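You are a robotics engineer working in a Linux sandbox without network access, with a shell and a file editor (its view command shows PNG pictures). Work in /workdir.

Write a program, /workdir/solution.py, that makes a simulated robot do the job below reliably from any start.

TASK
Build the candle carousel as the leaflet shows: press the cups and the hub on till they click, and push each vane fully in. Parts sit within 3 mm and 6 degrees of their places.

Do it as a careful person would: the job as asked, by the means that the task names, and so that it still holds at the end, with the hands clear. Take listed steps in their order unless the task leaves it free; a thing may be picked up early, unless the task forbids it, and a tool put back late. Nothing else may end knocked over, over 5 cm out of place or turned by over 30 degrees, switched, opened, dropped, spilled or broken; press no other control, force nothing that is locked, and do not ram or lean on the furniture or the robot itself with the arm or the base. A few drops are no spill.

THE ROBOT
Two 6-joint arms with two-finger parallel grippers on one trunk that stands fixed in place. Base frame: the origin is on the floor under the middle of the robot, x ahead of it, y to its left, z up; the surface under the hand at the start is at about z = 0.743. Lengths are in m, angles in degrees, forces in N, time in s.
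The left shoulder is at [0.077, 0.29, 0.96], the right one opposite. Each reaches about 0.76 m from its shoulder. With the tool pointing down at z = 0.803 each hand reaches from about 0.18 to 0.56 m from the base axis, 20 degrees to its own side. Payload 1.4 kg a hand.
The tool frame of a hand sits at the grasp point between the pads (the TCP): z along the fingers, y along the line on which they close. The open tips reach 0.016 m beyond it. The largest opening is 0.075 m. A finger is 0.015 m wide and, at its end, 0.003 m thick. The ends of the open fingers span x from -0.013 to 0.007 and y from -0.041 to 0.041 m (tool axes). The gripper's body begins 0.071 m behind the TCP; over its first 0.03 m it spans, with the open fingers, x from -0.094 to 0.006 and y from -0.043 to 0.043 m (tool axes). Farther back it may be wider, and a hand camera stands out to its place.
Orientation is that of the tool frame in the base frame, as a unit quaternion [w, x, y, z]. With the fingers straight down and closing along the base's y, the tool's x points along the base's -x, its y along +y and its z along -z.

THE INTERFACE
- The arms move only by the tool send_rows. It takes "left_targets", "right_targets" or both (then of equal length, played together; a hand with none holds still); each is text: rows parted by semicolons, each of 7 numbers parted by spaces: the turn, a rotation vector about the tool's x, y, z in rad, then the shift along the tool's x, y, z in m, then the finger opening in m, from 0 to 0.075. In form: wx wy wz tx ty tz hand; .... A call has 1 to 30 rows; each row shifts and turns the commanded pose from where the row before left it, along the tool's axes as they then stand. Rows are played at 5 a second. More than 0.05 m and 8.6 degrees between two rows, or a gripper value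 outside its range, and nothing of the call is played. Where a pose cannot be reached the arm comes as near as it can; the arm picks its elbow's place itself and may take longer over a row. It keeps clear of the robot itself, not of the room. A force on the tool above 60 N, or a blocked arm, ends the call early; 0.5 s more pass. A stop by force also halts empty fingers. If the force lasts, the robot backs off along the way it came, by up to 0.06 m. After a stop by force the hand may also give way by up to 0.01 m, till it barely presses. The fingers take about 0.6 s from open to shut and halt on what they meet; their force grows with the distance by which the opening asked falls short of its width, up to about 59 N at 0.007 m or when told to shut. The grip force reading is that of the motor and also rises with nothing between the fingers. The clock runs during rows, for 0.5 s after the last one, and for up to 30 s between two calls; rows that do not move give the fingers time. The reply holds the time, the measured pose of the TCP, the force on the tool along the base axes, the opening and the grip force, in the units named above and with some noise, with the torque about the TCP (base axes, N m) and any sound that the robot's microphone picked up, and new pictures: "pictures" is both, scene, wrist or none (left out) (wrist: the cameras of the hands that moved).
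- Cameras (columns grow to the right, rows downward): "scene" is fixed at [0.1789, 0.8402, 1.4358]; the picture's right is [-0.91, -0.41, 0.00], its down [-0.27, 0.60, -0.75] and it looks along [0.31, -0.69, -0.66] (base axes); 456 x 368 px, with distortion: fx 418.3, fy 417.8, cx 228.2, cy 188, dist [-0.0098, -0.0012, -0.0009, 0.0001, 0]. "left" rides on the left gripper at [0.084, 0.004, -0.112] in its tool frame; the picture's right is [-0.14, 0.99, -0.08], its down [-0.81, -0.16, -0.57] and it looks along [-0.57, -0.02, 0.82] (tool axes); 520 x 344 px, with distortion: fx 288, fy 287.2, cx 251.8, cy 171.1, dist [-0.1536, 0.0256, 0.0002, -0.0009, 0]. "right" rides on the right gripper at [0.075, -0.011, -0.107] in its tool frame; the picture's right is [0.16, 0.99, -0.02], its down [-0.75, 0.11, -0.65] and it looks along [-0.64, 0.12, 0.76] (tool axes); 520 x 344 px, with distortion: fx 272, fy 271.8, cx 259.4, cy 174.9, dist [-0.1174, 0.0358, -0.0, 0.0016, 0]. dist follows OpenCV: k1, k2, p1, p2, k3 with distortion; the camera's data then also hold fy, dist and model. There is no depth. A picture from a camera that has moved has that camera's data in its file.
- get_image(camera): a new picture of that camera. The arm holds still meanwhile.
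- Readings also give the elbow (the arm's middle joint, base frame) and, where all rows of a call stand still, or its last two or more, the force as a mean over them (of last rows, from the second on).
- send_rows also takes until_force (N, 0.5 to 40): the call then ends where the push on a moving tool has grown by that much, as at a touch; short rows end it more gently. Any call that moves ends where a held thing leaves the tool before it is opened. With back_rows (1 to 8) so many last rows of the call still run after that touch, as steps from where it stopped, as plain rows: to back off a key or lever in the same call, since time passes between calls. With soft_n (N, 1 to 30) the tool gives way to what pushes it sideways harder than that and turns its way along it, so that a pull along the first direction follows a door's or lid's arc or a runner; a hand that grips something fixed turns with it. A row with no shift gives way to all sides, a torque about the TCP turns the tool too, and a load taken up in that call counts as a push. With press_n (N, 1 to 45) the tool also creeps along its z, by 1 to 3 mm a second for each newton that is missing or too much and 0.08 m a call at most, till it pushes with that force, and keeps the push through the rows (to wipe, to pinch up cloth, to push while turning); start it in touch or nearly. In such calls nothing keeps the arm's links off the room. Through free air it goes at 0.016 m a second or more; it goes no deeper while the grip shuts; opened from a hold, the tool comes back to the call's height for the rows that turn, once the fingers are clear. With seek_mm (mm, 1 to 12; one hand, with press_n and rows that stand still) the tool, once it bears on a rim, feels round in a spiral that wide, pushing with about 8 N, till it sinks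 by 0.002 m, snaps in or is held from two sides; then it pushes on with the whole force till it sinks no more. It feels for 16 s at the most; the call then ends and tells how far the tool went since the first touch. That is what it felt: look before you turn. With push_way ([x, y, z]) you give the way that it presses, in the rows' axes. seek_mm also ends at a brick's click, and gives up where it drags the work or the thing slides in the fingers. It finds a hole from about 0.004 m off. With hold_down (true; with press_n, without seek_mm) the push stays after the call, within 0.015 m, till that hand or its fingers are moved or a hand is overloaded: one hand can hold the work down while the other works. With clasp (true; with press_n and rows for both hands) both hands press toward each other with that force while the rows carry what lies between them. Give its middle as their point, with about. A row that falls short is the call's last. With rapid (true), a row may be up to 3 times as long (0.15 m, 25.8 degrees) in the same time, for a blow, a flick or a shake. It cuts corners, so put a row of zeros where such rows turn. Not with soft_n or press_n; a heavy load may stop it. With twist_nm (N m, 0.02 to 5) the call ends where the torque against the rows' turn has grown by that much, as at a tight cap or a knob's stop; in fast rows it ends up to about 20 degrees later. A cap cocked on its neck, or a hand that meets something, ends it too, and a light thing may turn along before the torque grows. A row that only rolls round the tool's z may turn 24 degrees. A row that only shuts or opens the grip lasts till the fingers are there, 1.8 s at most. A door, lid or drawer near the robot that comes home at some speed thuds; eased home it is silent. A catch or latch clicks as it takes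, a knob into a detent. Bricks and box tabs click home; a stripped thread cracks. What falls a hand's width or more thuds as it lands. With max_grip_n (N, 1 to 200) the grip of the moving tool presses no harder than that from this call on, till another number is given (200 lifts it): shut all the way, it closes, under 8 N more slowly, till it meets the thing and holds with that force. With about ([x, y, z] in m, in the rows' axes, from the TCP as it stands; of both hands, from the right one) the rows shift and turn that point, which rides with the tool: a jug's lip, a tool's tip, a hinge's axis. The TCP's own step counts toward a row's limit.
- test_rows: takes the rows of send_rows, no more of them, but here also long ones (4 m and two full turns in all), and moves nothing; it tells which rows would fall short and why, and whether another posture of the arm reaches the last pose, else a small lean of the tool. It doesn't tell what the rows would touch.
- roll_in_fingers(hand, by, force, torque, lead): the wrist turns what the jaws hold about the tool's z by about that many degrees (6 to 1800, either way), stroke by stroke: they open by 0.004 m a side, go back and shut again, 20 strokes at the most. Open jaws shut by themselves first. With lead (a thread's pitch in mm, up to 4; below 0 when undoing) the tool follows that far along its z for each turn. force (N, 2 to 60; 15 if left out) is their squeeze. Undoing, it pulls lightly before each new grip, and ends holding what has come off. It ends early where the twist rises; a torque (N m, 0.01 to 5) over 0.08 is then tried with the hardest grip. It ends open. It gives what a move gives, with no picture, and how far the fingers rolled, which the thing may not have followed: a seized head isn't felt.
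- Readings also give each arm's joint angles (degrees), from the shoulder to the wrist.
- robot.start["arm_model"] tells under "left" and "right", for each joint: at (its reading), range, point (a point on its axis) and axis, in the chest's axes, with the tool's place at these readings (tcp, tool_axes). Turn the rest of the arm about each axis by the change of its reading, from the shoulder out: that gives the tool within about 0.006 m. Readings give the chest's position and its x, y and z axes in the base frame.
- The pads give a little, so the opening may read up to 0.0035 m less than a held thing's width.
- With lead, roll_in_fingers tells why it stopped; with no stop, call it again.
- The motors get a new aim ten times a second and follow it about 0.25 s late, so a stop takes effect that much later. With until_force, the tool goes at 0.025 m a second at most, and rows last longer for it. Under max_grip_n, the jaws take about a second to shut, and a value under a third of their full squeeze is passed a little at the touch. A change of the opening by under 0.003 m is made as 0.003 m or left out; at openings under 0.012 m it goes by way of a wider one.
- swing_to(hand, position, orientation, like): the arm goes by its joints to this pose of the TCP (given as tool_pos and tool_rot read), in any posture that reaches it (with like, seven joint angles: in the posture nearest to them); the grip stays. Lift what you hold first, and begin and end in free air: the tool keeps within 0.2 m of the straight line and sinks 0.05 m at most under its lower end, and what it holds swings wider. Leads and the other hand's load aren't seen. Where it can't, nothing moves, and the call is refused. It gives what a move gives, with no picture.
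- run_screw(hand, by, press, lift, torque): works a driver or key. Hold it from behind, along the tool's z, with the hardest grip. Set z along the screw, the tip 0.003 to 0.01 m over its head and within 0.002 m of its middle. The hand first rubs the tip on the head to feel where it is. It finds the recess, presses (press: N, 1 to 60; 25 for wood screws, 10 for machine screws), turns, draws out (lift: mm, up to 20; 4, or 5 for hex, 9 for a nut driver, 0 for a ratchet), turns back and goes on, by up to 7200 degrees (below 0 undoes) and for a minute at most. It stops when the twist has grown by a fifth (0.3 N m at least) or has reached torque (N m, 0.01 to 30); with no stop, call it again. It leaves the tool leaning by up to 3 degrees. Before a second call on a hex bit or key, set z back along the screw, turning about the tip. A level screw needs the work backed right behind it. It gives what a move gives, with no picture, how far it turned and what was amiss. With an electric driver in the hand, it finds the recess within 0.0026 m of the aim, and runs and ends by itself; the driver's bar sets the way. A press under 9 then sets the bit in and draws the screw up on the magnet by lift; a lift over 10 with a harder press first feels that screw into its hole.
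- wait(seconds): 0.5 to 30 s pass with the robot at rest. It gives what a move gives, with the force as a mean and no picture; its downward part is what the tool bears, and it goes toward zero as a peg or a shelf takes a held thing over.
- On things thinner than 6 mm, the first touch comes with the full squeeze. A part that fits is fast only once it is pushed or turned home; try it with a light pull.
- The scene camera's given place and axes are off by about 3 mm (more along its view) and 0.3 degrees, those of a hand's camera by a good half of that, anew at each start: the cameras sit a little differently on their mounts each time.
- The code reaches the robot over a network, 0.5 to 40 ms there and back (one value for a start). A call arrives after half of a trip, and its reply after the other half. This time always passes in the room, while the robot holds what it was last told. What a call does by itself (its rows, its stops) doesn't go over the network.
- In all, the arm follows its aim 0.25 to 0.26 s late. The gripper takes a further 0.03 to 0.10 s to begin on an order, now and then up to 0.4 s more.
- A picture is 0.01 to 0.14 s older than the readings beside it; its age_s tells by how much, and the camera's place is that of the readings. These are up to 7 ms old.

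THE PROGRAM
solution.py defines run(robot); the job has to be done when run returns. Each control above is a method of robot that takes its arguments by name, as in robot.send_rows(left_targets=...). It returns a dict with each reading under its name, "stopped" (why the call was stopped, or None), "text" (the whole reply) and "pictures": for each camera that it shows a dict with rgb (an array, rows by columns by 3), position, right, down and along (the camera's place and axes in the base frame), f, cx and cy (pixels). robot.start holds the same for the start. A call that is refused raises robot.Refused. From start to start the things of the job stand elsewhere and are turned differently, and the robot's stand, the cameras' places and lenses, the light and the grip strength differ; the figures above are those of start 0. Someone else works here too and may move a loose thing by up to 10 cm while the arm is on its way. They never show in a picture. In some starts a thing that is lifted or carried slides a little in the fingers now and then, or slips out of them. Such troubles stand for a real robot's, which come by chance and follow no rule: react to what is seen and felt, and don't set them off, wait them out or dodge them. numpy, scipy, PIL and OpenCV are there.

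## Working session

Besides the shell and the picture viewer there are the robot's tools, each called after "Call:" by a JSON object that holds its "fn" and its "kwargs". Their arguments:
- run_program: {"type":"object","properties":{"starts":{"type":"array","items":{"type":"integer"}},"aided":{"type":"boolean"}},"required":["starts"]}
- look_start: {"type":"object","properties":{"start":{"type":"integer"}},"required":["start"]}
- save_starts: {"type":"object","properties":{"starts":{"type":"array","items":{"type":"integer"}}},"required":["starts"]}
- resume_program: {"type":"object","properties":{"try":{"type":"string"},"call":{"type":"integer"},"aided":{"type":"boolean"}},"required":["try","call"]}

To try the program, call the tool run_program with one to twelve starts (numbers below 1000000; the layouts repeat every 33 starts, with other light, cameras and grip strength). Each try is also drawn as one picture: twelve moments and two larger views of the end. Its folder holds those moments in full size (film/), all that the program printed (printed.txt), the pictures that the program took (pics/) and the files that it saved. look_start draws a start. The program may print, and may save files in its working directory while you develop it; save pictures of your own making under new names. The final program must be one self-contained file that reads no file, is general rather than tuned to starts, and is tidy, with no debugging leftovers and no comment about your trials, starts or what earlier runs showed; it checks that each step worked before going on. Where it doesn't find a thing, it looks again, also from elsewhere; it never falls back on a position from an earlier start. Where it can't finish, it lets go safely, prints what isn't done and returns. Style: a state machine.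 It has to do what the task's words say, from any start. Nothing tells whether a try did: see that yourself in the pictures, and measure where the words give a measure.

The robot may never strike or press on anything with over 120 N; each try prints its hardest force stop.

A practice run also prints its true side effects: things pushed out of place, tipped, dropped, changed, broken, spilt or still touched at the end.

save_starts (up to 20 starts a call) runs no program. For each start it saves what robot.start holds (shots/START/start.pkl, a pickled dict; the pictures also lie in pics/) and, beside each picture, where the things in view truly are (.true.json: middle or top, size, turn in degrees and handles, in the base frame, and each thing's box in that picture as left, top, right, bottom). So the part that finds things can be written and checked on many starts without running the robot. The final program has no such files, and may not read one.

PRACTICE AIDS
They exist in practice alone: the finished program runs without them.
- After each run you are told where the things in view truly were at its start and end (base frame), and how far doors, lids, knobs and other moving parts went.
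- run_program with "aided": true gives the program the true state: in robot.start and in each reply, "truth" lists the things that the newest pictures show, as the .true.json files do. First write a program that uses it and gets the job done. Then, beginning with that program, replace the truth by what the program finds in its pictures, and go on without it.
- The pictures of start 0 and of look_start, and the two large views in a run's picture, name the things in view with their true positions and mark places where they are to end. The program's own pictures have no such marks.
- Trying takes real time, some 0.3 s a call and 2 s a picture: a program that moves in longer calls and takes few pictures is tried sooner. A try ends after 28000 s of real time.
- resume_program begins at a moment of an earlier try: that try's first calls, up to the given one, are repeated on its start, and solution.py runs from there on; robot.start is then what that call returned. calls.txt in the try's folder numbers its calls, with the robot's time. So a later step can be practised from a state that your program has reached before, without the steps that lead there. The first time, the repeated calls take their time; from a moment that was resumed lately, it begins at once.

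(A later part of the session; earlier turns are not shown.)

```bash
cd /workdir && cat src/a_kin.py src/b_view.py
```

```text
"""Build the candle carousel in the leaflet's order: cups, candles, spindle, firs, hub, vanes."""
import copy
import itertools

import cv2
import numpy as np
from scipy import ndimage, signal, sparse
from scipy.sparse.csgraph import connected_components
from scipy.spatial import ConvexHull, cKDTree
from scipy.spatial.transform import Rotation

# ---------------------------------------------------------------------------
# Poses are 4 x 4 matrices; lengths are in metres, angles in radians.
# ---------------------------------------------------------------------------

MM = 1e-3
DEG = np.pi / 180
EX, EY, EZ = np.eye(3)


def pose(place=(0, 0, 0), rotvec=(0, 0, 0)):
    place, rotvec = np.asarray(place, float), np.array(rotvec, float)
    T = np.zeros((place + rotvec).shape[:-1] + (4, 4))
    T[..., :3, :3], T[..., :3, 3], T[..., 3, 3] = Rotation.from_rotvec(rotvec).as_matrix(), place, 1
    return T


def turn(axis, angle):
    return pose(rotvec=np.multiply.outer(angle, axis))


def combinations(*values):
    return np.array(list(itertools.product(*values))).T


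def inverse(T):
    return np.linalg.inv(T)


def carry(T, points):
    return np.asarray(points, float) @ T[:3, :3].T + T[:3, 3]


def rotvec_of(T):
    return Rotation.from_matrix(T[:3, :3]).as_rotvec()


def nudged(T, shift=(0, 0, 0), rotvec=(0, 0, 0)):
    """T shifted, and turned about its own origin, both in the axes of its parent frame."""
    out = pose(T[:3, 3] + shift, rotvec)
    out[:3, :3] = out[:3, :3] @ T[:3, :3]
    return out


def between(A, B, share):
    return nudged(A, share * (B[:3, 3] - A[:3, 3]), share * rotvec_of(B @ inverse(A)))


def length(v):
    return np.linalg.norm(v, axis=-1)


def unit(v):
    return v / np.maximum(length(v), 1e-12)[..., None]


def heading(v):
    return np.arctan2(v[1], v[0])


def wrap(angle, period=2 * np.pi):
    return (angle + period / 2) % period - period / 2


def tilt_of(T):
    return np.arccos(np.clip(T[2, 2], -1, 1))


def ring(angles, radius=1.0, height=0.0):
    angles = np.asarray(angles, float)
    return np.stack([radius * np.cos(angles), radius * np.sin(angles), height + 0 * angles], -1)


def hand_pose(place, yaw, pitch, roll=0.0):
    """The tool at place, its fingers swung by pitch from straight down toward the heading yaw."""
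    return pose(place) @ turn(EZ, yaw) @ turn(EY, np.pi - pitch) @ turn(EZ, roll)


# ---------------------------------------------------------------------------
# Kinematics. Both arms are alike; a posture is six angles, counted from the
# one with the upper arm upright and all the rest pointing ahead.
# ---------------------------------------------------------------------------

SIDES = {"left": 1.0, "right": -1.0}
JOINT_AXES = (2, 1, 1, 1, 2, 0)
LINKS = np.array([(0.02, 0, 0), (0, 0, 0.264), (0.245, 0, 0.06), (0.074, 0, 0), (0.0353, 0, 0), (0.131, 0, -0.044)])
JOINT_LOW = np.array([-100, -60, -88, -88, -88, -118]) * DEG
JOINT_HIGH = np.array([100, 118, 80, 88, 88, 118]) * DEG
FLANGE = turn(EY, np.pi / 2)
LINK_MASSES = (0.0, 1.47, 0.98, 0.47, 0.4, 0.7)
MASS_CENTRES = np.array([(0, 0, 0), (0, 0, 0.132), (0.122, 0, 0.03), (0.052, 0, 0.05), (0.035, 0, 0), (0.04, 0, -0.004)])


def shoulder(side):
    return np.array([0.06, 0.3 * SIDES[side], 0.96])


def link_frames(side, angles):
    """The frames of the six links and of the tool, for one posture or a stack of them."""
    angles = np.asarray(angles, float)
    frames = np.zeros(angles.shape[:-1] + (7, 4, 4))
    T, offset = np.eye(4), shoulder(side)
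    for j, axis in enumerate(JOINT_AXES):
        u, v = (axis + 1) % 3, (axis + 2) % 3
        step = np.zeros(angles.shape[:-1] + (4, 4))
        step[..., axis, axis] = step[..., 3, 3] = 1
        step[..., u, u] = step[..., v, v] = np.cos(angles[..., j])
        step[..., v, u] = np.sin(angles[..., j])
        step[..., u, v] = -step[..., v, u]
        step[..., :3, 3] = offset
        T = frames[..., j, :, :] = T @ step
        offset = LINKS[j]
    frames[..., 6, :, :] = T @ pose(offset) @ FLANGE
    return frames


def tool_at(side, angles):
    return link_frames(side, angles)[..., 6, :, :]


def joint_margin(angles):
    return np.minimum(angles - JOINT_LOW, JOINT_HIGH - angles).min(-1)


def posture_for(side, T):
    """The posture that puts the tool at T, and how far (an angle) it is from the arm's limits."""
    x, y, z = (T[..., :3, :] @ (-0.044, 0, -0.1663, 1) - shoulder(side)).T
    base = np.arctan2(y, x)
    M = (turn(EZ, -base) @ T @ FLANGE.T).T
    slope = np.arctan2(-M[0, 2], M[0, 0])
    out = np.hypot(x, y) - LINKS[0, 0] - LINKS[3, 0] * np.cos(slope)
    up = z + LINKS[3, 0] * np.sin(slope)
    upper, fore, span = length(LINKS[1]), length(LINKS[2]), np.hypot(out, up)
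    bend = np.arccos(np.clip((span ** 2 - upper ** 2 - fore ** 2) / (2 * upper * fore), -1, 1))
    lift = np.arctan2(out, up) - np.arctan2(fore * np.sin(bend), upper + fore * np.cos(bend))
    elbow = bend - np.arctan2(LINKS[2, 0], LINKS[2, 2])
    angles = np.array([base, lift, elbow, slope - lift - elbow,
                       np.arcsin(np.clip(M[0, 1], -1, 1)), np.arctan2(-M[2, 1], M[1, 1])]).T
    return angles, np.minimum(joint_margin(angles), (upper + fore - span - 2 * MM) * 0.5 * DEG / MM)


def gravity_torques(side, angles):
    frames = link_frames(side, angles)
    centres = np.einsum("jab,jb->ja", frames[:6, :3, :3], MASS_CENTRES) + frames[:6, :3, 3]
    levers = centres[None] - frames[:6, None, :3, 3]
    moments = np.einsum("jk,jka->ja", np.triu(np.tile(LINK_MASSES, (6, 1))), levers)
    return (np.cross(moments, -9.81 * EZ) * frames[np.arange(6), :3, JOINT_AXES]).sum(1)


class Calibration:
    """How an arm's true pose differs from the one that its motors tell.

    The rows of values: joint offsets; sag for each N m of gravity; play that gravity takes up; play
    that the last motion takes up; shift and tilt of the arm's base; shift and tilt of its camera.
    """

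    UNITS = np.array([[DEG] * 6] * 4 + [[MM] * 3 + [DEG] * 3] * 2)
    USUAL = UNITS * [(0, 0.45, 0.25, 0, 0, 0), (0, 0.035, 0.05, 0.3, 0.4, 0.4), (0, 0, 0, 0.25, 0.09, 0.05),
                     (0.125, 0.02, 0.01, 0.01, 0.035, 0.025), (1.3, 0, -3.1, 0, -1.1, 0), (0, 0, 0, 0, 0, 0)]
    SPREAD = UNITS * [(0.4, 0.6, 0.7, 4, 3, 4), (0.001, 0.02, 0.025, 0.1, 0.2, 0.1), (0.001, 0.001, 0.001, 0.1, 0.06, 0.08),
                      (0.04, 0.02, 0.015, 0.02, 0.025, 0.025), (1.5, 1.5, 2, 0.12, 0.25, 0.35), (2, 2, 2, 0.2, 0.2, 0.2)]
    HOME = np.array([0, 3, 14, 73, 0, 0]) * DEG

    def __init__(self, side):
        self.side = side
        self.adopt(self.USUAL)

    def adopt(self, values):
        """The readings are about right with the arm at home, whatever the joints' offsets are."""
        self.values = values
        drift = tool_at(self.side, [self.HOME, self.HOME + values[0]])[:, :3, 3]
        centre = shoulder(self.side)
        self.base = pose(centre + drift[0] - drift[1] + values[4, :3], values[4, 3:]) @ pose(-centre)

    def _causes(self, angles, play):
        torques = gravity_torques(self.side, angles)
        return np.array([np.ones(6), torques, np.tanh(torques / 0.05), -play * np.ones(6)])

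    def correction(self, angles, play):
        """The motion that takes the hand from where it is read to where it truly is."""
        bent = angles + (self._causes(angles, play) * self.values[:4]).sum(0)
        read, true = tool_at(self.side, [angles, bent])
        return self.base @ true @ inverse(read)

    def mount(self):
        return pose(self.values[5, :3], self.values[5, 3:])

    def posture(self, T):
        """The true posture for a true pose of the tool, and how far it is from the arm's limits."""
        true, margin = posture_for(self.side, inverse(self.base) @ T)
        return true, np.minimum(margin, joint_margin(true - self.values[0]))

    def frames(self, postures):
        return self.base @ link_frames(self.side, postures)

    def motor_angles(self, posture, play):
        return posture - (self._causes(posture - self.values[0], play) * self.values[:4]).sum(0)

    def camera_jacobian(self, angles, play, camera):
        """The camera's shift and turn (6 rows) for a change of each of the values (36 columns)."""
        def twists(posture, point):
            frames = link_frames(self.side, posture + self.values[0])
            axes = frames[np.arange(6), :3, JOINT_AXES]
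            point = frames[6, :3, 3] if point is None else point
            return np.r_[np.cross(axes, point - frames[:6, :3, 3]).T, axes.T]

        joints = twists(angles, carry(inverse(self.base), camera[:3, 3]))
        blocks = [joints * cause for cause in self._causes(angles, play)]
        blocks[0][:3] -= twists(self.HOME, None)[:3]
        base = np.eye(6)
        base[:3, 3:] = np.cross(np.eye(3), camera[:3, 3] - shoulder(self.side)).T
        return np.hstack(blocks + [base, np.kron(np.eye(2), camera[:3, :3])])


# ---------------------------------------------------------------------------
# Pictures, and the calibration of the arms from them.
# ---------------------------------------------------------------------------

FINGER_TIP = np.array([(7, 0, 16), (7, 2.5, 16), (-2, 0, 16), (-2, 2.5, 16), (6, 0.5, -8), (6, 6.5, -8), (-21, 0.5, -8), (-21, 6.5, -8)]) * MM
FINGER_ROOT = np.array([(6, 0.5, -8), (6, 6.5, -8), (-21, 0.5, -8), (-50, 2, -45), (-94, 3, -66), (3, 2, -70),
                        (3, 26.5, -70), (3, 24.5, -56), (-94, 26, -70)]) * MM
PALM = np.array(list(itertools.product((-94, 6), (-44, 44), (-67, -140)))) * MM


class View:
    """A picture from a hand's camera, with the true poses of camera and tool."""

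    def __init__(self, picture, arm):
        self.rgb = np.ascontiguousarray(picture["rgb"], np.uint8)
        self.focal = np.array([picture["f"], picture.get("fy", picture["f"])], float)
        self.centre = np.array([picture["cx"], picture["cy"]], float)
        self.dist = np.array(picture.get("dist", np.zeros(5)), float)
        axes = Rotation.from_matrix(np.transpose([picture["right"], picture["down"], picture["along"]]))
        self.read_camera = pose(picture["position"], axes.as_rotvec())
        self.read_tool, self.angles, self.play = arm.read_tool, arm.angles, arm.play
        self.width, self.calibration = arm.width, arm.calibration
        self.colour = np.sqrt(cv2.GaussianBlur(self.rgb.astype(np.float32) ** 2, (0, 0), 0.7))
        self.locate()
        self.free = self._beside_hand()

    def locate(self):
        correction = self.calibration.correction(self.angles, self.play)
        self.tool = correction @ self.read_tool
        self.camera = correction @ self.read_camera @ self.calibration.mount()

    @property
    def eye(self):
        return self.camera[:3, 3]

    def _beside_hand(self):
        """For each pixel, how many pixels away the hand itself or the picture's border is."""
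        mask = np.zeros(self.rgb.shape[:2], np.uint8)
        mask[1:-1, 1:-1] = 1
        solids = [(piece + EY * self.width / 2) * (1, way, 1) for piece in (FINGER_TIP, FINGER_ROOT) for way in (1, -1)]
        for corners in solids + [PALM]:
            points = (corners[:, None] + corners[None]).reshape(-1, 3) / 2
            cv2.fillConvexPoly(mask, cv2.convexHull(np.round(self.project(carry(self.tool, points))).astype(np.int32)), 0)
        return cv2.distanceTransform(mask, cv2.DIST_L2, 3)

    def project(self, points):
        local = (np.asarray(points) - self.eye) @ self.camera[:3, :3]
        flat = local[..., :2] / np.maximum(local[..., 2:], MM)
        r2 = np.minimum((flat * flat).sum(-1, keepdims=True), 3.0)
        k1, k2, p1, p2, _ = self.dist
        near = np.clip(flat, -2, 2)
        skew = 2 * near[..., :1] * near[..., 1:] * (p1, p2) + (r2 + 2 * near * near) * (p2, p1)
        return (flat * (1 + k1 * r2 + k2 * r2 * r2) + skew) * self.focal + self.centre

    def flatten(self, pixels):
        """Pixels as points of an ideal picture, one unit ahead of the camera."""
        K = np.array([[self.focal[0], 0, self.centre[0]], [0, self.focal[1], self.centre[1]], [0, 0, 1]])
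        pixels = np.array(pixels, float).reshape(-1, 1, 2)
        flat = cv2.undistortPointsIter(pixels, K, self.dist, None, None, (3, 30, 1e-6)).reshape(-1, 2)
        return np.c_[flat, np.ones(len(flat))]

    def rays(self, pixels):
        return unit(self.flatten(pixels) @ self.camera[:3, :3].T)

    def on_level(self, pixels, height):
        rays = self.rays(pixels)
        return self.eye + rays * (height - self.eye[2]) / rays[:, 2:]


def sample(image, pixels):
    """The image's values at any array of pixel places; zero outside it."""
    flat = np.clip(pixels, -9, 9999).reshape(-1, 2).astype(np.float32)
    count = len(flat)
    grid = np.zeros((count // 256 + 1, 256, 2), np.float32)
    grid.reshape(-1, 2)[:count] = flat
    values = cv2.remap(image, grid, None, cv2.INTER_LINEAR)
    return values.reshape((-1,) + image.shape[2:])[:count].reshape(pixels.shape[:-1] + image.shape[2:])


def feature_tracks(views):
    """Sightings of marks that several views show: view, mark, ideal picture point and weight of each."""
    sift = cv2.SIFT_create(nfeatures=800, contrastThreshold=0.015, enable_precise_upscale=True)
    flats, codes, weights = [], [], []
    for view in views:
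        keys, code = sift.detectAndCompute(cv2.cvtColor(view.rgb, cv2.COLOR_RGB2GRAY), (view.free > 10).astype(np.uint8))
        if len(keys) < 2:
            keys, code = [cv2.KeyPoint(0, 0, 1)] * 2, np.ones((2, 128), np.float32)
        flats.append(view.flatten([key.pt for key in keys]))
        codes.append(np.sqrt(code / code.sum(1, keepdims=True)))
        weights.append(np.array([view.focal[0] / (0.3 + 0.05 * key.size) for key in keys]))
    first = np.cumsum([0] + [len(flat) for flat in flats])
    links = [np.zeros((0, 2), int)]
    for i, j in itertools.combinations(range(len(views)), 2):
        likeness = codes[i] @ codes[j].T
        best = likeness.argmax(1)
        gaps = np.sqrt(np.maximum(2 - 2 * np.partition(likeness, -2, 1)[:, -2:], 0))
        a = np.flatnonzero((likeness.argmax(0)[best] == np.arange(len(best))) & (gaps[:, 1] < 0.8 * gaps[:, 0]))
        along_i = unit(flats[i][a] @ views[i].camera[:3, :3].T)
        along_j = unit(flats[j][best[a]] @ views[j].camera[:3, :3].T)
        seen = unit(views[i].eye - views[j].eye + along_i[:, None] * np.geomspace(0.12, 3, 60)[:, None])
        a = a[(seen * along_j[:, None]).sum(2).max(1) > np.cos(11 * DEG)]
        if len(a) < 10:
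            continue
        agree = cv2.findEssentialMat(flats[i][a, :2].copy(), flats[j][best[a], :2].copy(), np.eye(3), cv2.RANSAC, 0.99, 0.004)[1]
        if agree is not None and agree.sum() >= 9:
            a = a[agree.ravel() > 0]
            links.append(np.c_[first[i] + a, first[j] + best[a]])
    links = np.concatenate(links)
    mark = connected_components(sparse.coo_matrix((np.ones(len(links)), links.T), shape=(first[-1],) * 2), directed=False)[1]
    owner = np.repeat(np.arange(len(views)), np.diff(first))
    _, pair, repeats = np.unique(mark * len(views) + owner, return_inverse=True, return_counts=True)
    keep = repeats[pair] == 1
    keep &= np.bincount(mark, keep)[mark] >= 3
    return owner[keep], np.unique(mark[keep], return_inverse=True)[1], np.concatenate(flats)[keep], np.concatenate(weights)[keep]


def calibrate(views, calibrations):
    """Bundle adjustment of both arms' calibrations. Gives the well-seen marks and the typical misfit."""
    owner, mark, flat, weight = feature_tracks(views)
    if len(mark) < 100:
        return np.zeros((0, 3)), np.inf
    gather = sparse.csr_matrix((np.ones(len(mark)), (mark, np.arange(len(mark)))))

    def per_mark(values):
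        return (gather @ values.reshape(len(mark), -1)).reshape((-1,) + values.shape[1:])

    spread = np.tile(Calibration.SPREAD.ravel(), len(calibrations))
    trust = np.ones(len(mark))
    for step in range(24):
        cameras = np.array([view.camera for view in views])[owner]
        axes, eyes = cameras[:, :3, :3], cameras[:, :3, 3]
        if step in (0, 3, 6, 10):
            rays = unit(np.einsum("nij,nj->ni", axes, flat))
            across = (np.eye(3) * 1.0001 - rays[:, :, None] * rays[:, None]) * (0.03 + trust)[:, None, None]
            marks = np.linalg.solve(per_mark(across), per_mark(across @ (eyes + 0.5 * rays)[..., None]))[..., 0]
        sight = marks[mark] - eyes
        local = np.einsum("nji,nj->ni", axes, sight)
        depth = np.maximum(local[:, 2:], 0.03)
        miss = (local[:, :2] / depth - flat[:, :2]) * weight[:, None]
        error = length(miss)
        tolerance = max(1.5, 1.5 * np.median(error), 30 * 0.7 ** step)
        trust = (local[:, 2] > 0.03) * ((error < 4 * tolerance) | (step < 12)) / (1 + (error / tolerance) ** 2)
        lens = np.concatenate([np.eye(2) / depth[..., None], -(local[:, :2] / depth ** 2)[..., None]], 2)
        by_mark = lens @ axes.transpose(0, 2, 1) * (weight * np.sqrt(trust))[:, None, None]
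        twists = np.zeros((len(views), 6, len(spread)))
        for i, view in enumerate(views):
            k = 36 * calibrations.index(view.calibration)
            twists[i, :, k:k + 36] = view.calibration.camera_jacobian(view.angles, view.play, view.camera)
        by_value = np.concatenate([-by_mark, np.cross(by_mark, sight[:, None])], 2) @ (twists * spread)[owner]
        miss = (miss * np.sqrt(trust)[:, None])[..., None]
        back = by_mark.transpose(0, 2, 1)
        looseness = np.linalg.inv(per_mark(back @ by_mark) + 30 * np.eye(3))
        coupling, pull = per_mark(back @ by_value), per_mark(back @ miss)
        solved = (looseness @ coupling).reshape(-1, len(spread))
        rows = by_value.reshape(-1, len(spread))
        unusual = np.concatenate([(c.values - c.USUAL).ravel() for c in calibrations]) / spread
        change = -np.linalg.solve(rows.T @ rows - coupling.reshape(solved.shape).T @ solved + 4 * np.eye(len(spread)),
                                  rows.T @ miss.ravel() - solved.T @ pull.ravel() + 4 * unusual)
        marks -= (looseness @ (pull + (coupling @ change)[..., None]))[..., 0]
        for calibration, values in zip(calibrations, (change * spread).reshape(-1, 6, 6)):
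            calibration.adopt(calibration.values + values)
        for view in views:
            view.locate()
    sure = (per_mark((trust > 0.3) * 1.0) >= 4) & (np.trace(looseness, axis1=1, axis2=2) < (4 * MM) ** 2)
    return marks[sure], np.median(error)
```

```bash
cd /workdir && cat src/c_parts.py
```

```text
# ---------------------------------------------------------------------------
# The kit's parts, each made of convex pieces, and how they are fitted to pictures.
# ---------------------------------------------------------------------------

def redness(colour):
    return (colour[..., 0] - colour[..., 1]) / (colour[..., 0] + colour[..., 1] + 10)


def greenness(colour):
    return -redness(colour)


def yellowness(colour):
    return (colour[..., 1] - colour[..., 2]) / (colour[..., 1] + colour[..., 2] + 10)


def lightness(colour):
    return 0.5 * np.log(colour.sum(-1) + 30)


def darkness(colour):
    return -lightness(colour)


class Piece:
    """A convex body or a flat face. Its cue is a measure of colour that is higher on it than beside it."""

    def __init__(self, corners, cue=None, weight=1.0, facing=None):
        self.corners, self.cue, self.weight, self.facing = np.array(corners, float) * MM, cue, weight, facing
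        self.planes = np.unique(ConvexHull(self.corners).equations.round(6), axis=0) if facing is None else None

    def hides(self, points, eye):
        start = points @ self.planes[:, :3].T + self.planes[:, 3] + 0.3 * MM
        rate = (eye - points) @ self.planes[:, :3].T + 1e-12
        cross = -start / rate
        return np.where(rate < 0, cross, 0).max(1) < np.where(rate > 0, cross, 1).min(1)

    def skin(self, step=2.5 * MM):
        low, high = self.corners.min(0), self.corners.max(0)
        axes = [np.linspace(a, b, int((b - a) / step) + 2) for a, b in zip(low, high)]
        grid = np.stack(np.meshgrid(*axes), -1).reshape(-1, 3)
        outside = grid @ self.planes[:, :3].T + self.planes[:, 3]
        gap, face = outside.max(1), outside.argmax(1)
        return (grid - gap[:, None] * self.planes[face, :3])[abs(gap) < step / 2]


def turned(*profile, at=(0, 0, 0)):
    """The corners of a round body, from its (radius, height) pairs in mm."""
    count = 4 * int(2.5 * np.sqrt(max(radius for radius, _ in profile)))
    return np.concatenate([ring(np.arange(count) * 2 * np.pi / count, radius, height) for radius, height in profile]) + at


def slab(outline, *heights):
    return [(x, y, z) for z in heights for x, y, *_ in outline]


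STUDS = ring(np.arange(4) * 90 * DEG, 90, 18)
PEGS = ring(np.arange(3) * 120 * DEG, 43, 8)
SLOT_SLANT = 35 * DEG
SLOTS = [turn(EZ, a) @ pose((36, 0, 14), EX * SLOT_SLANT) for a in np.arange(6) * 60 * DEG]
HEXAGON = ring((np.arange(6) + 0.5) * 60 * DEG, 41.57)
BLADE = [(x, y * way) for x, y in [(22, 8), (86, 22), (96, 19), (100, 11)] for way in (1, -1)]
TAB = [(x, y * way) for x, y in [(0, 6.5), (2, 8), (22, 8)] for way in (1, -1)]

SHAPES = {
    "foot": [Piece(turned((112, 0), (112, 14), (108.3, 18)), darkness, 0.6), Piece(turned((10.8, 18), (10.8, 23.6)), yellowness),
             Piece(turned((2.7, 23.6), (2.7, 73), (1.7, 74)))]
            + [Piece(turned((3, 0), (3, 6), (2.3, 7), at=stud), yellowness, 2.0) for stud in STUDS],
    "cup": [Piece(turned((10.9, 0), (11.7, 27.2))), Piece(turned((11.5, 12), (18, 14), (18, 14.4)), None, 0.3),
            Piece(turned((18, 14.4)), facing=EZ), Piece(turned((11.8, 28.3)), None, 0.5, EZ), Piece(turned((10, 28.2)), None, 0.5, EZ)],
    "candle": [Piece(turned((8.2, 0), (9, 1), (9, 60), (4.3, 68.2)), redness)],
    "spindle": [Piece(turned((62, 0), (62, 8)), None, 0.5), Piece(turned((62, 8)), facing=EZ), Piece(turned((9, 8), (9, 188), (7.5, 190))),
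                Piece(turned((3.9, 190), (3.9, 203), (2.8, 204.2)))]
               + [Piece(turned((2.5, 0), (2.5, 7), (1.8, 8), at=peg), yellowness, 2.0) for peg in PEGS],
    "fir": [Piece(turned((9, 0), (9, 12.1)), None, 0.5), Piece(turned((14.5, 12.1), (14.5, 21.2), (8.8, 30.5)), greenness),
            Piece(turned((12.1, 30.5), (5.8, 43.6)), greenness), Piece(turned((8.5, 43.6), (0.9, 61.7)), greenness)],
    "hub": [Piece(slab(HEXAGON, 0, 28), None, 0.5), Piece(slab(HEXAGON, 28), facing=EZ),
            Piece(turned((11, 28), (11, 44), (8.9, 49.3), (3, 52.4)), redness)]
           + [Piece(carry(slot, slab([(0, -7.8), (0, 7.8)], -2.3, 2.3)), darkness, 2.0, slot[:3, 0]) for slot in SLOTS],
    "vane": [Piece(slab(outline, -2, 2), None, 0.0) for outline in (BLADE, TAB)]
            + [Piece(slab(outline, z), lightness, 1.0, EZ * np.sign(z)) for outline in (BLADE, TAB) for z in (-2, 2)],
}
SKINS = {kind: np.concatenate([p.skin() for p in pieces if p.planes is not None]) for kind, pieces in SHAPES.items()}


class Part:
    def __init__(self, kind, at, scale):
        self.kind, self.pose, self.scale = kind, at, scale
        self.seat = None

    @property
    def place(self):
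        return self.pose[:3, 3]

    def point(self, local):
        """Where a point of the part's drawing (in metres) is."""
        return carry(self.pose, np.asarray(local) * self.scale)

    def middle(self):
        return self.point(SKINS[self.kind].mean(0))

    def skin(self):
        return self.point(SKINS[self.kind])

    def hides(self, points, eye):
        points, eye = (carry(inverse(self.pose), p) / self.scale for p in (points, eye))
        hidden, along = np.zeros(len(points), bool), unit(eye - points)
        for piece in SHAPES[self.kind]:
            centre = piece.corners.mean(0)
            near = length(np.cross(centre - points, along)) < length(piece.corners - centre).max()
            if piece.planes is not None and near.any():
                hidden[near] |= piece.hides(points[near], eye)
        return hidden


def outline_of(part, view, others=(), spacing=3.0):
    """The visible points of the part's outlines: places, pixels, outward normals and piece numbers."""
    found = [(np.zeros((0, 3)), np.zeros((0, 3)), np.zeros(0, int))]
    for number, piece in enumerate(SHAPES[part.kind]):
        corners = part.point(piece.corners)
        local = (corners - view.eye) @ view.camera[:3, :3]
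        away = piece.facing is not None and unit(view.eye - corners.mean(0)) @ part.pose[:3, :3] @ piece.facing < 0.15
        corners, local = corners[local[:, 2] > 0.02], local[local[:, 2] > 0.02]
        if away or not piece.weight or len(corners) < 3:
            continue
        flat = local[:, :2] / local[:, 2:] * view.focal
        loop = cv2.convexHull(flat.astype(np.float32), returnPoints=False).ravel()
        loop = np.r_[loop, loop[0]]
        run = np.r_[0, np.cumsum(np.minimum(length(np.diff(flat[loop], axis=0)), 400))]
        count = int(np.clip(run[-1] / spacing, 10, 150))
        marks = np.interp((np.arange(count) + 0.5) / count * run[-1], run, np.arange(len(loop)))
        edge = np.minimum(marks.astype(int), len(loop) - 2)
        along = corners[loop[edge + 1]] - corners[loop[edge]]
        found.append((corners[loop[edge]] + (marks - edge)[:, None] * along, unit(along), np.full(count, number)))
    points, along, numbers = (np.concatenate(column) for column in zip(*found))
    pixels = view.project(points)
    seen = sample(view.free, pixels) > 4
    if part.kind == "vane":
        seen &= abs(carry(inverse(part.pose), points)[:, 0] / part.scale - BLADE[0][0] * MM) > 0.01 * MM
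    for other in {part, *others}:
        seen[seen] = ~other.hides(points[seen], view.eye)
    normals = unit(view.project(points + along * 0.1 * MM) - pixels)[:, ::-1] * (1, -1)
    return points[seen], pixels[seen], normals[seen], numbers[seen]


def edge_profiles(part, view, pixels, normals, numbers, reach):
    """How much like the part's edge the picture is at each half pixel along each normal, from 0 to 1."""
    steps = np.arange(-2 * reach - 4, 2 * reach + 5) / 2
    line = pixels[:, None] + normals[:, None] * steps[:, None]
    aside = (normals[:, ::-1] * (0.6, -0.6))[:, None]
    one, two = sample(view.colour, line + aside), sample(view.colour, line - aside)
    colour = (one + two) / 2
    gain = colour / (colour.mean(1, keepdims=True) + 1)
    light = colour * gain / 2
    slope = length(light[:, 5:-3] - light[:, 3:-5]) - 0.5 * length((one - two) * gain)[:, 4:-4]
    slope = np.maximum(slope, 0) * (sample(view.free, line[:, 4:-4]) > 3)
    for number, piece in enumerate(SHAPES[part.kind]):
        if piece.cue:
            cue = piece.cue(colour[numbers == number])
            slope[numbers == number] *= np.clip((cue[:, :-8] - cue[:, 8:]) / 0.08, 0.05, 1)
    return slope / (slope + 8)


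def freedoms(shift, tilt=(0, 0, 0), growth=0.0, axes=np.eye(3)):
    """The ways in which a pose is in doubt (mm and degrees along the axes), as columns."""
    doubt = np.diag(np.r_[np.multiply(shift, MM), np.multiply(tilt, DEG), growth])
    doubt[:6] = np.kron(np.eye(2), axes) @ doubt[:6]
    return doubt[:, doubt.any(0)]


def best_shift(profiles, rates, weights, reach):
    """A search for the change of pose that brings most of an outline onto edges."""
    random = np.random.default_rng(0)
    centres, rows = np.zeros((1, rates.shape[1])), np.arange(len(profiles))
    for spread, blur in ((1.3, 3.0), (0.5, 2.0), (0.2, 1.5), (0.08, 1.0)):
        soft = np.pad(ndimage.gaussian_filter1d(profiles, blur, axis=1) - profiles.mean(1, keepdims=True), ((0, 0), (1, 1)))
        tries = np.r_[centres, centres[random.integers(len(centres), size=400)] + spread * random.standard_normal((400, rates.shape[1]))]
        index = np.clip(np.round(2 * (tries @ rates.T + reach)).astype(int) + 1, 0, soft.shape[1] - 1)
        merit = soft[rows, index] @ weights / weights.sum() - 0.002 * (tries ** 2).sum(1)
        centres = tries[np.argsort(-merit)[:8]]
    return centres[0]


def fit(doubts, views, others=(), slack=0.7 * MM):
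    """Move the parts, each within its freedoms, till their outlines lie on the pictures' edges.

    Each camera may be off by slack. For each part, gives the share of its outline that found an edge.
    """
    if not views:
        return [0.0] * len(doubts)
    parts, starts = list(doubts), np.cumsum([0] + [ways.shape[1] for ways in doubts.values()])
    state = np.zeros(starts[-1] + 6 * len(views))
    origins = [(part.pose, part.scale, part.middle()) for part in parts]
    cameras, views = [view.camera for view in views], [copy.copy(view) for view in views]
    for stage in range(3):
        rates, lines, weights, owners = [], [], [], []
        for (i, part), (j, view) in itertools.product(enumerate(parts), enumerate(views)):
            points, pixels, normals, numbers = outline_of(part, view, [*parts, *others])
            pull = ((view.project(points[:, None] + np.eye(3) * 1e-5) - pixels[:, None]) * normals[:, None]).sum(2) / 1e-5
            rate = np.zeros((len(points), len(state)))
            twist = np.c_[pull, np.cross(points - part.middle(), pull), ((points - part.place) * pull).sum(1)]
            rate[:, starts[i]:starts[i + 1]] = twist @ doubts[part]
            rate[:, starts[-1] + 6 * j:starts[-1] + 6 * j + 6] = -slack * np.c_[pull, 3 * np.cross(points - view.eye, pull)]
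            rates.append(rate)
            lines.append((part, view, pixels, normals, numbers))
            weights.append(np.array([piece.weight for piece in SHAPES[part.kind]])[numbers])
            owners.append(np.full(len(points), i))
        rates, weights, owners = (np.concatenate(column) for column in (rates, weights, owners))
        if len(rates) < 8:
            return [0.0] * len(parts)
        reach = 4 if stage else int(np.clip(3 * np.percentile(length(rates), 90), 4, 45))
        profiles = np.concatenate([edge_profiles(*line, reach) for line in lines])
        steps, rows, change = np.arange(-2 * reach, 2 * reach + 1) / 2, np.arange(len(rates)), np.zeros(len(state))
        for i in range(len(parts) if stage == 0 else 0):
            mine = np.flatnonzero(owners == i)
            mine, columns = mine[::len(mine) // 700 + 1], slice(starts[i], starts[i + 1])
            if len(mine) >= 8:
                change[columns] = best_shift(profiles[mine], rates[mine, columns], weights[mine], reach)
        peaks = profiles * (profiles >= ndimage.maximum_filter1d(profiles, 3, axis=1))
        for width in ((2.5, 2.0, 1.5), (2.0, 1.5, 1.2), (1.2, 1.0))[stage]:
            now = rates @ change
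            best = (peaks ** 2 * np.exp(-0.5 * ((steps - now[:, None]) / width) ** 2))[:, 1:-1].argmax(1) + 1
            before, here, after = (profiles[rows, best + k] for k in (-1, 0, 1))
            edge = steps[best] + np.clip(0.25 * (after - before) / np.maximum(2 * here - before - after, 1e-6), -0.25, 0.25)
            match = np.clip(2.5 * peaks[rows, best] - 0.3, 0, 1) / (1 + ((edge - now) / width) ** 4)
            firm = rates.T * (2 * weights * match)
            change = np.linalg.solve(firm @ rates + np.eye(len(state)), firm @ edge - state)
        state += change
        for i, (part, (first, scale, middle)) in enumerate(zip(parts, origins)):
            twist = doubts[part] @ state[starts[i]:starts[i + 1]]
            part.pose, part.scale = pose(middle + twist[:3], twist[3:6]) @ pose(-middle) @ first, scale * (1 + twist[6])
        for view, camera, twist in zip(views, cameras, slack * state[starts[-1]:].reshape(-1, 6)):
            view.camera = nudged(camera, twist[:3], 3 * twist[3:])
    return [(weights * match)[owners == i].sum() / (weights[owners == i].sum() + 5) for i in range(len(parts))]
```

```bash
cd /workdir && cat src/d_arm.py src/e_plan.py src/g_bench.py
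```

```text
# ---------------------------------------------------------------------------
# Driving the arms. Poses are true ones; only an arm's aim and read_tool are in the motors' terms.
# ---------------------------------------------------------------------------

STIFFNESS = np.array([80, 80, 80, 10, 10, 10])
FRICTION_LAG = np.array([0.15, 0.31, 0.16, 0.16, 0.19, 0.16]) * DEG
WIDE_OPEN = 0.075
HAND_PIECES = [Piece(corners / MM) for corners in (FINGER_TIP, FINGER_ROOT, PALM)]
FINGER_SKIN = np.r_[FINGER_TIP, HAND_PIECES[0].skin(5 * MM), HAND_PIECES[1].skin(9 * MM)]
LINK_BALLS = [(6, np.mgrid[-86:0:12, -36:37:12, -79:-78].reshape(3, -1).T * MM, 14),
              (6, np.linspace((-44, 0, -105), (-44, 0, -190), 6) * MM, 32), (6, [(-0.08, 0, -0.1)], 20),
              (3, np.linspace((74, 0, 45), (74, 0, 80), 3) * MM, 40), (3, np.linspace((0, 0, 0), (50, 0, 50), 3) * MM, 40),
              (2, np.linspace((0, 0, 45), (245, 0, 60), 9) * MM, 40)]


def hand_hides(tool, width, points, eye):
    points, eye = carry(inverse(tool), points), carry(inverse(tool), eye)
    hidden = HAND_PIECES[2].hides(points, eye)
    for piece, way in itertools.product(HAND_PIECES[:2], (1, -1)):
        hidden |= piece.hides(points * (1, way, 1) - EY * width / 2, eye * (1, way, 1) - EY * width / 2)
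    return hidden


def line(start, goal, step):
    count = int(max(length(goal[:3, 3] - start[:3, 3]), 0.15 * length(rotvec_of(goal @ inverse(start)))) / step) + 1
    return np.array([between(start, goal, k / count) for k in range(count + 1)])


class Setback(Exception):
    """A step did not work; the scene has to be looked at anew."""


class Arm:
    def __init__(self, robot, side, arms):
        self.robot, self.side, self.arms = robot, side, arms
        self.calibration = Calibration(side)
        self.angles, self.play, self.trim = None, np.zeros(6), np.zeros(6)
        self._note(robot.start)
        self.aim, self.opening = None, WIDE_OPEN
        self.held, self.hold = None, None
        self.sounds = ""
        picture = robot.start["pictures"][side]
        self.lens = carry(inverse(self.read_tool), picture["position"])

    @property
    def other(self):
        return next(arm for arm in self.arms if arm is not self)

    @property
    def tool(self):
        return self.calibration.correction(self.angles, self.play) @ self.read_tool

    @property
    def posture(self):
        return self.calibration.posture(self.tool)[0]

    def bearing(self, place):
        return heading(place - shoulder(self.side))

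    def reaches(self, poses, margin=2 * DEG):
        return self.calibration.posture(np.asarray(poses))[1] > margin

    def balls(self, width):
        """Balls that cover the arm: the link, centre and radius of each."""
        camera = self.lens + (0.006, 0, -0.012)
        groups = [(6, (FINGER_SKIN + EY * width / 2) * (1, way, 1), 0.5) for way in (1, -1)]
        groups += [(6, [camera], 20), (6, np.linspace((-0.015, 0, -0.125), camera, 12), 7)] + LINK_BALLS
        return [np.concatenate(column) for column in zip(*[
            (np.full(len(centres), link), centres, np.full(len(centres), radius * MM)) for link, centres, radius in groups])]

    def hides(self, points, eye):
        if length(carry(self.tool, self.lens) - eye) < 0.02:
            return np.zeros(len(points), bool)
        return hand_hides(self.tool, self.width, points, eye)

    def _note(self, reply):
        w, x, y, z = reply[self.side + "_tool_rot"]
        self.read_tool = pose(reply[self.side + "_tool_pos"], Rotation.from_quat([x, y, z, w]).as_rotvec())
        before, self.angles = self.angles, posture_for(self.side, self.read_tool)[0]
        if before is not None:
            self.play = np.clip(self.play + (self.angles - before) / (0.135 * DEG), -1, 1)
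        self.width = reply[self.side + "_gripper_width"]
        self.force = np.array(reply.get(self.side + "_mean force", reply[self.side + "_contact_force"]))

    def _call(self, name, **arguments):
        try:
            reply = getattr(self.robot, name)(**arguments)
        except self.robot.Refused as refusal:
            self.aim = None
            raise Setback(f"{name} was refused: {refusal}") from refusal
        for arm in self.arms:
            arm._note(reply)
            if arm.held:
                arm.held.pose = arm.tool @ arm.hold
        self.sounds += " ".join(str(value) for key, value in reply.items() if key == "heard")
        return reply

    def relax(self):
        """Aim at the place where the tool is. This also makes the aim known again after a stop."""
        aim = self.read_tool
        x, y, z, w = Rotation.from_matrix(aim[:3, :3]).as_quat()
        self._call("swing_to", hand=self.side, position=aim[:3, 3].tolist(), orientation=[w, x, y, z])
        self.aim = aim

    def drive(self, postures, **options):
        """Play motor postures, one a row."""
        if self.aim is None:
            self.relax()
        rows = []
        for goal in tool_at(self.side, postures):
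            start, step = self.aim, inverse(self.aim) @ goal
            count = int(max(length(step[:3, 3]) / 0.048, length(rotvec_of(step)) / (8.3 * DEG))) + 1
            for k in range(count):
                step = inverse(self.aim) @ between(start, goal, (k + 1) / count)
                row = np.r_[rotvec_of(step), step[:3, 3], self.opening].round(4)
                self.aim = self.aim @ pose(row[3:6], row[:3])
                rows.append(" ".join(f"{value:.4f}" for value in row))
        for first in range(0, len(rows), 30):
            reply = self._call("send_rows", **{self.side + "_targets": "; ".join(rows[first:first + 30])}, **options)
            trouble = reply["stopped"] or next((key for key in reply if "out of reach" in key), None)
            if trouble:
                self.aim = self.other.aim = None
                raise Setback(trouble)

    def stay(self, rows=2, **options):
        if self.aim is None:
            self.relax()
        self.drive([posture_for(self.side, self.aim)[0]] * rows, **options)

    def follow(self, postures, force=np.zeros(3)):
        """Pass through true postures, leading each joint by what its friction takes."""
        ways = np.clip(np.diff(postures, axis=0, prepend=[self.posture]) / (0.18 * DEG), -1, 1)
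        motors = [self.calibration.motor_angles(posture, way) for posture, way in zip(postures, ways)]
        self.drive(motors + FRICTION_LAG * ways + self.trim + self.bend(force))

    def glide(self, goal, step=12 * MM, force=np.zeros(3)):
        """Move the tool on a straight line."""
        self.follow(self.calibration.posture(line(self.tool, goal, step)[1:])[0], force)

    def settle(self, goal, within=1.0 * MM, tries=5):
        """Bring the tool to the goal more closely than friction lets one move do."""
        for _ in range(tries):
            self.glide(goal)
            if length(self.tool[:3, 3] - goal[:3, 3]) < within:
                return
            self.trim = np.clip(self.trim + 0.3 * (self.calibration.posture(goal)[0] - self.posture), -DEG, DEG)

    def bend(self, force, point=None):
        """How far beyond their places the joints must aim for the tool to push with this force."""
        frames = link_frames(self.side, self.angles + self.calibration.values[0])
        lever = frames[6, :3, 3] - frames[:6, :3, 3] + (0 if point is None else point - self.tool[:3, 3])
        return np.cross(frames[np.arange(6), :3, JOINT_AXES], lever) @ force / STIFFNESS

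    def fingers(self, opening, squeeze=200):
        self.opening = float(np.clip(opening, 0, WIDE_OPEN))
        self.stay(4, max_grip_n=squeeze)

    def look(self):
        self.stay(1)
        return View(self.robot.get_image(camera=self.side)["pictures"][self.side], self)


# ---------------------------------------------------------------------------
# Finding free ways for an arm.
# ---------------------------------------------------------------------------

TRUNK_EDGE = (0.125, 0.95)
ARM_GAP = 22 * MM
ROOMY = 25 * MM


class Space:
    """The room that one arm has, with given finger width and load, among things and the other arm."""

    def __init__(self, arm, table, things, other_posture=None):
        self.arm, self.table = arm, table
        self.clouds = [(cKDTree(things), 0.0)]
        if other_posture is not None:
            links, centres, radii = arm.other.balls(arm.other.width)
            frames = arm.other.calibration.frames(other_posture)[links]
            centres = np.einsum("nij,nj->ni", frames[:, :3, :3], centres) + frames[:, :3, 3]
            self.clouds += [(cKDTree(centres[radii == radius]), radius + ARM_GAP) for radius in set(radii)]
        self.load(max(arm.width, arm.opening), arm.held, arm.hold)

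    def load(self, width, part=None, hold=None):
        self.links, self.centres, self.radii = self.arm.balls(width)
        if part:
            skin = carry(hold, SKINS[part.kind][::len(SKINS[part.kind]) // 250] * part.scale)
            self.links, self.radii = np.r_[self.links, [6] * len(skin)], np.r_[self.radii, [0] * len(skin)]
            self.centres = np.r_[self.centres, skin]
        return self

    def gaps(self, postures, enough=ROOMY):
        """How far the arm is from touching anything in each posture, as far as that is less than enough."""
        links = self.arm.calibration.frames(postures)
        frames = links[:, self.links]
        centres = np.einsum("pnij,nj->pni", frames[..., :3, :3], self.centres) + frames[..., :3, 3]
        upper = np.einsum("pni,pij->pnj", centres - links[:, None, 1, :3, 3], links[:, 1, :3, :3])
        upper[..., 2] -= np.clip(upper[..., 2], 0, LINKS[1, 2])
        own = np.minimum(length(upper) - 55 * MM, length(np.maximum(centres[..., ::2] - TRUNK_EDGE, 0)))
        gaps = np.minimum(centres[..., 2] - self.table, np.where(self.links == 6, own, np.inf))
        for (tree, extra), chosen in itertools.product(self.clouds, (self.radii < 5 * MM, self.radii >= 5 * MM)):
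            bound = enough + extra + self.radii[chosen].max()
            near = chosen & ((centres > tree.mins - bound) & (centres < tree.maxes + bound)).all(2)
            gaps[near] = np.minimum(gaps[near], tree.query(centres[near], distance_upper_bound=bound)[0] - extra)
        return np.minimum((gaps - self.radii).min(1), enough)

    def gap(self, *poses, enough=ROOMY):
        postures, margins = self.arm.calibration.posture(np.array(poses))
        return self.gaps(postures, enough).min() if margins.min() > 2 * DEG else -1.0

    def route(self, start, goal):
        """Postures, one a row, that lead from start to goal; near both, the way may be as narrow as it is there."""
        def distance(a, b):
            return length((a - b) * (0.45, 0.45, 0.35, 0.22, 0.17, 0.12))

        def steps(a, b, stride):
            return np.linspace(a, b, int(distance(a, b) / stride) + 2)[1:]

        def free(a, b):
            postures = steps(a, b, 0.015)
            need = np.minimum(np.minimum(ends[0] + 0.12 * distance(postures, start), ends[1] + 0.12 * distance(postures, goal)), ROOMY)
            batches = np.array_split(random.permutation(len(postures)), len(postures) // 8 + 1)
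            return all((self.gaps(postures[batch]) > need[batch] - 2 * MM).all() for batch in batches)

        ends, random = self.gaps([start, goal]), np.random.default_rng(0)
        trees, way = [[[start]], [[goal]]], [start, goal] if free(start, goal) else None
        for n in range(0 if way else 1500):
            mine, theirs = trees[n % 2], trees[1 - n % 2]
            lure = start + (goal - start) * random.random()
            lure[1:3] += ((-10 * DEG, 0) - lure[1:3]) * random.random()
            lure = np.clip(lure + random.normal(0, min(5 + n / 10, 30) * DEG, 6), JOINT_LOW + 8 * DEG, JOINT_HIGH - 8 * DEG)
            branch = mine[distance(np.array([branch[-1] for branch in mine]), lure).argmin()]
            via = steps(branch[-1], lure, random.uniform(0.03, 0.2))[0]
            if abs(via[1:4].sum() - 60 * DEG) < 90 * DEG and via[2] > -60 * DEG and free(branch[-1], via):
                mine.append(branch + [via])
                rest = theirs[distance(np.array([branch[-1] for branch in theirs]), via).argmin()]
                if free(via, rest[-1]):
                    way = (mine[-1] + rest[::-1])[::-1 if n % 2 else 1]
                    break
        if way is None:
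            raise Setback(f"no free way for the {self.arm.side} arm")
        for i in range(len(way) - 2, 0, -1):
            if free(way[i - 1], way[i + 1]):
                del way[i]
        return np.concatenate([steps(a, b, 0.03) for a, b in zip(way, way[1:])])


# ---------------------------------------------------------------------------
# The bench: what is known of the scene, and moving and looking in it.
# ---------------------------------------------------------------------------

REST = np.array([20, -12, 10, 65, 0, 0]) * DEG
GAZE = unit(np.array([-0.33, 0, 0.94]))


def mirrored(arm, posture):
    return posture * np.where(np.array(JOINT_AXES) == 1, 1, SIDES[arm.side])


class Bench:
    def __init__(self, robot):
        self.arms = []
        self.arms += [Arm(robot, side, self.arms) for side in SIDES]
        self.parts, self.clutter = [], np.zeros((1, 3))
        self.table, self.scale = 0.83, 1.0

    def all(self, kind):
        return [part for part in self.parts if part.kind == kind]

    def space(self, arm, without=(), alone=False):
        things = [part.skin() for part in self.parts if part is not arm.held and part not in without]
        return Space(arm, self.table, np.concatenate([self.clutter] + things), None if alone else arm.other.posture)

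    def move(self, arm, goal):
        arm.trim = np.zeros(6)
        arm.follow(self.space(arm).route(arm.posture, arm.calibration.posture(goal)[0]))

    def rest(self, arm):
        self.move(arm, arm.calibration.frames(mirrored(arm, REST))[6])

    def viewpoint(self, arm, points, apart_from=(), distance=0.17, slope=25 * DEG):
        """The best pose of the hand for seeing the points from another side than the given eyes do."""
        target = points.mean(0)
        yaws, pitches, extras = combinations(np.arange(-90, 91, 15) * DEG, np.arange(0, 61, 10) * DEG, (0, 0.04, 0.09, 0.16, 0.25))
        poses = hand_pose(target, arm.bearing(target) + yaws, pitches) @ pose(-arm.lens - np.outer(distance + extras, GAZE))
        sights = poses[:, :3, :3] @ GAZE
        costs = 4 * extras + 0.6 * abs(np.arcsin(-sights[:, 2]) - slope) + 0.05 * abs(yaws) + 99 * ~arm.reaches(poses, 4 * DEG)
        costs += np.max([(sights @ unit(target - eye)) ** 2 for eye in apart_from] or [0], 0)
        space, best, least = self.space(arm), None, 99
        for cost, T in zip(np.sort(costs), poses[np.argsort(costs)]):
            if cost < least and space.gap(T) > 18 * MM:
                eye = carry(T, arm.lens)
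                cost += 2 * np.any([thing.hides(points, eye) for thing in self.parts + [arm.other]], 0).mean()
                if cost < least:
                    best, least = T, cost
        return best
```

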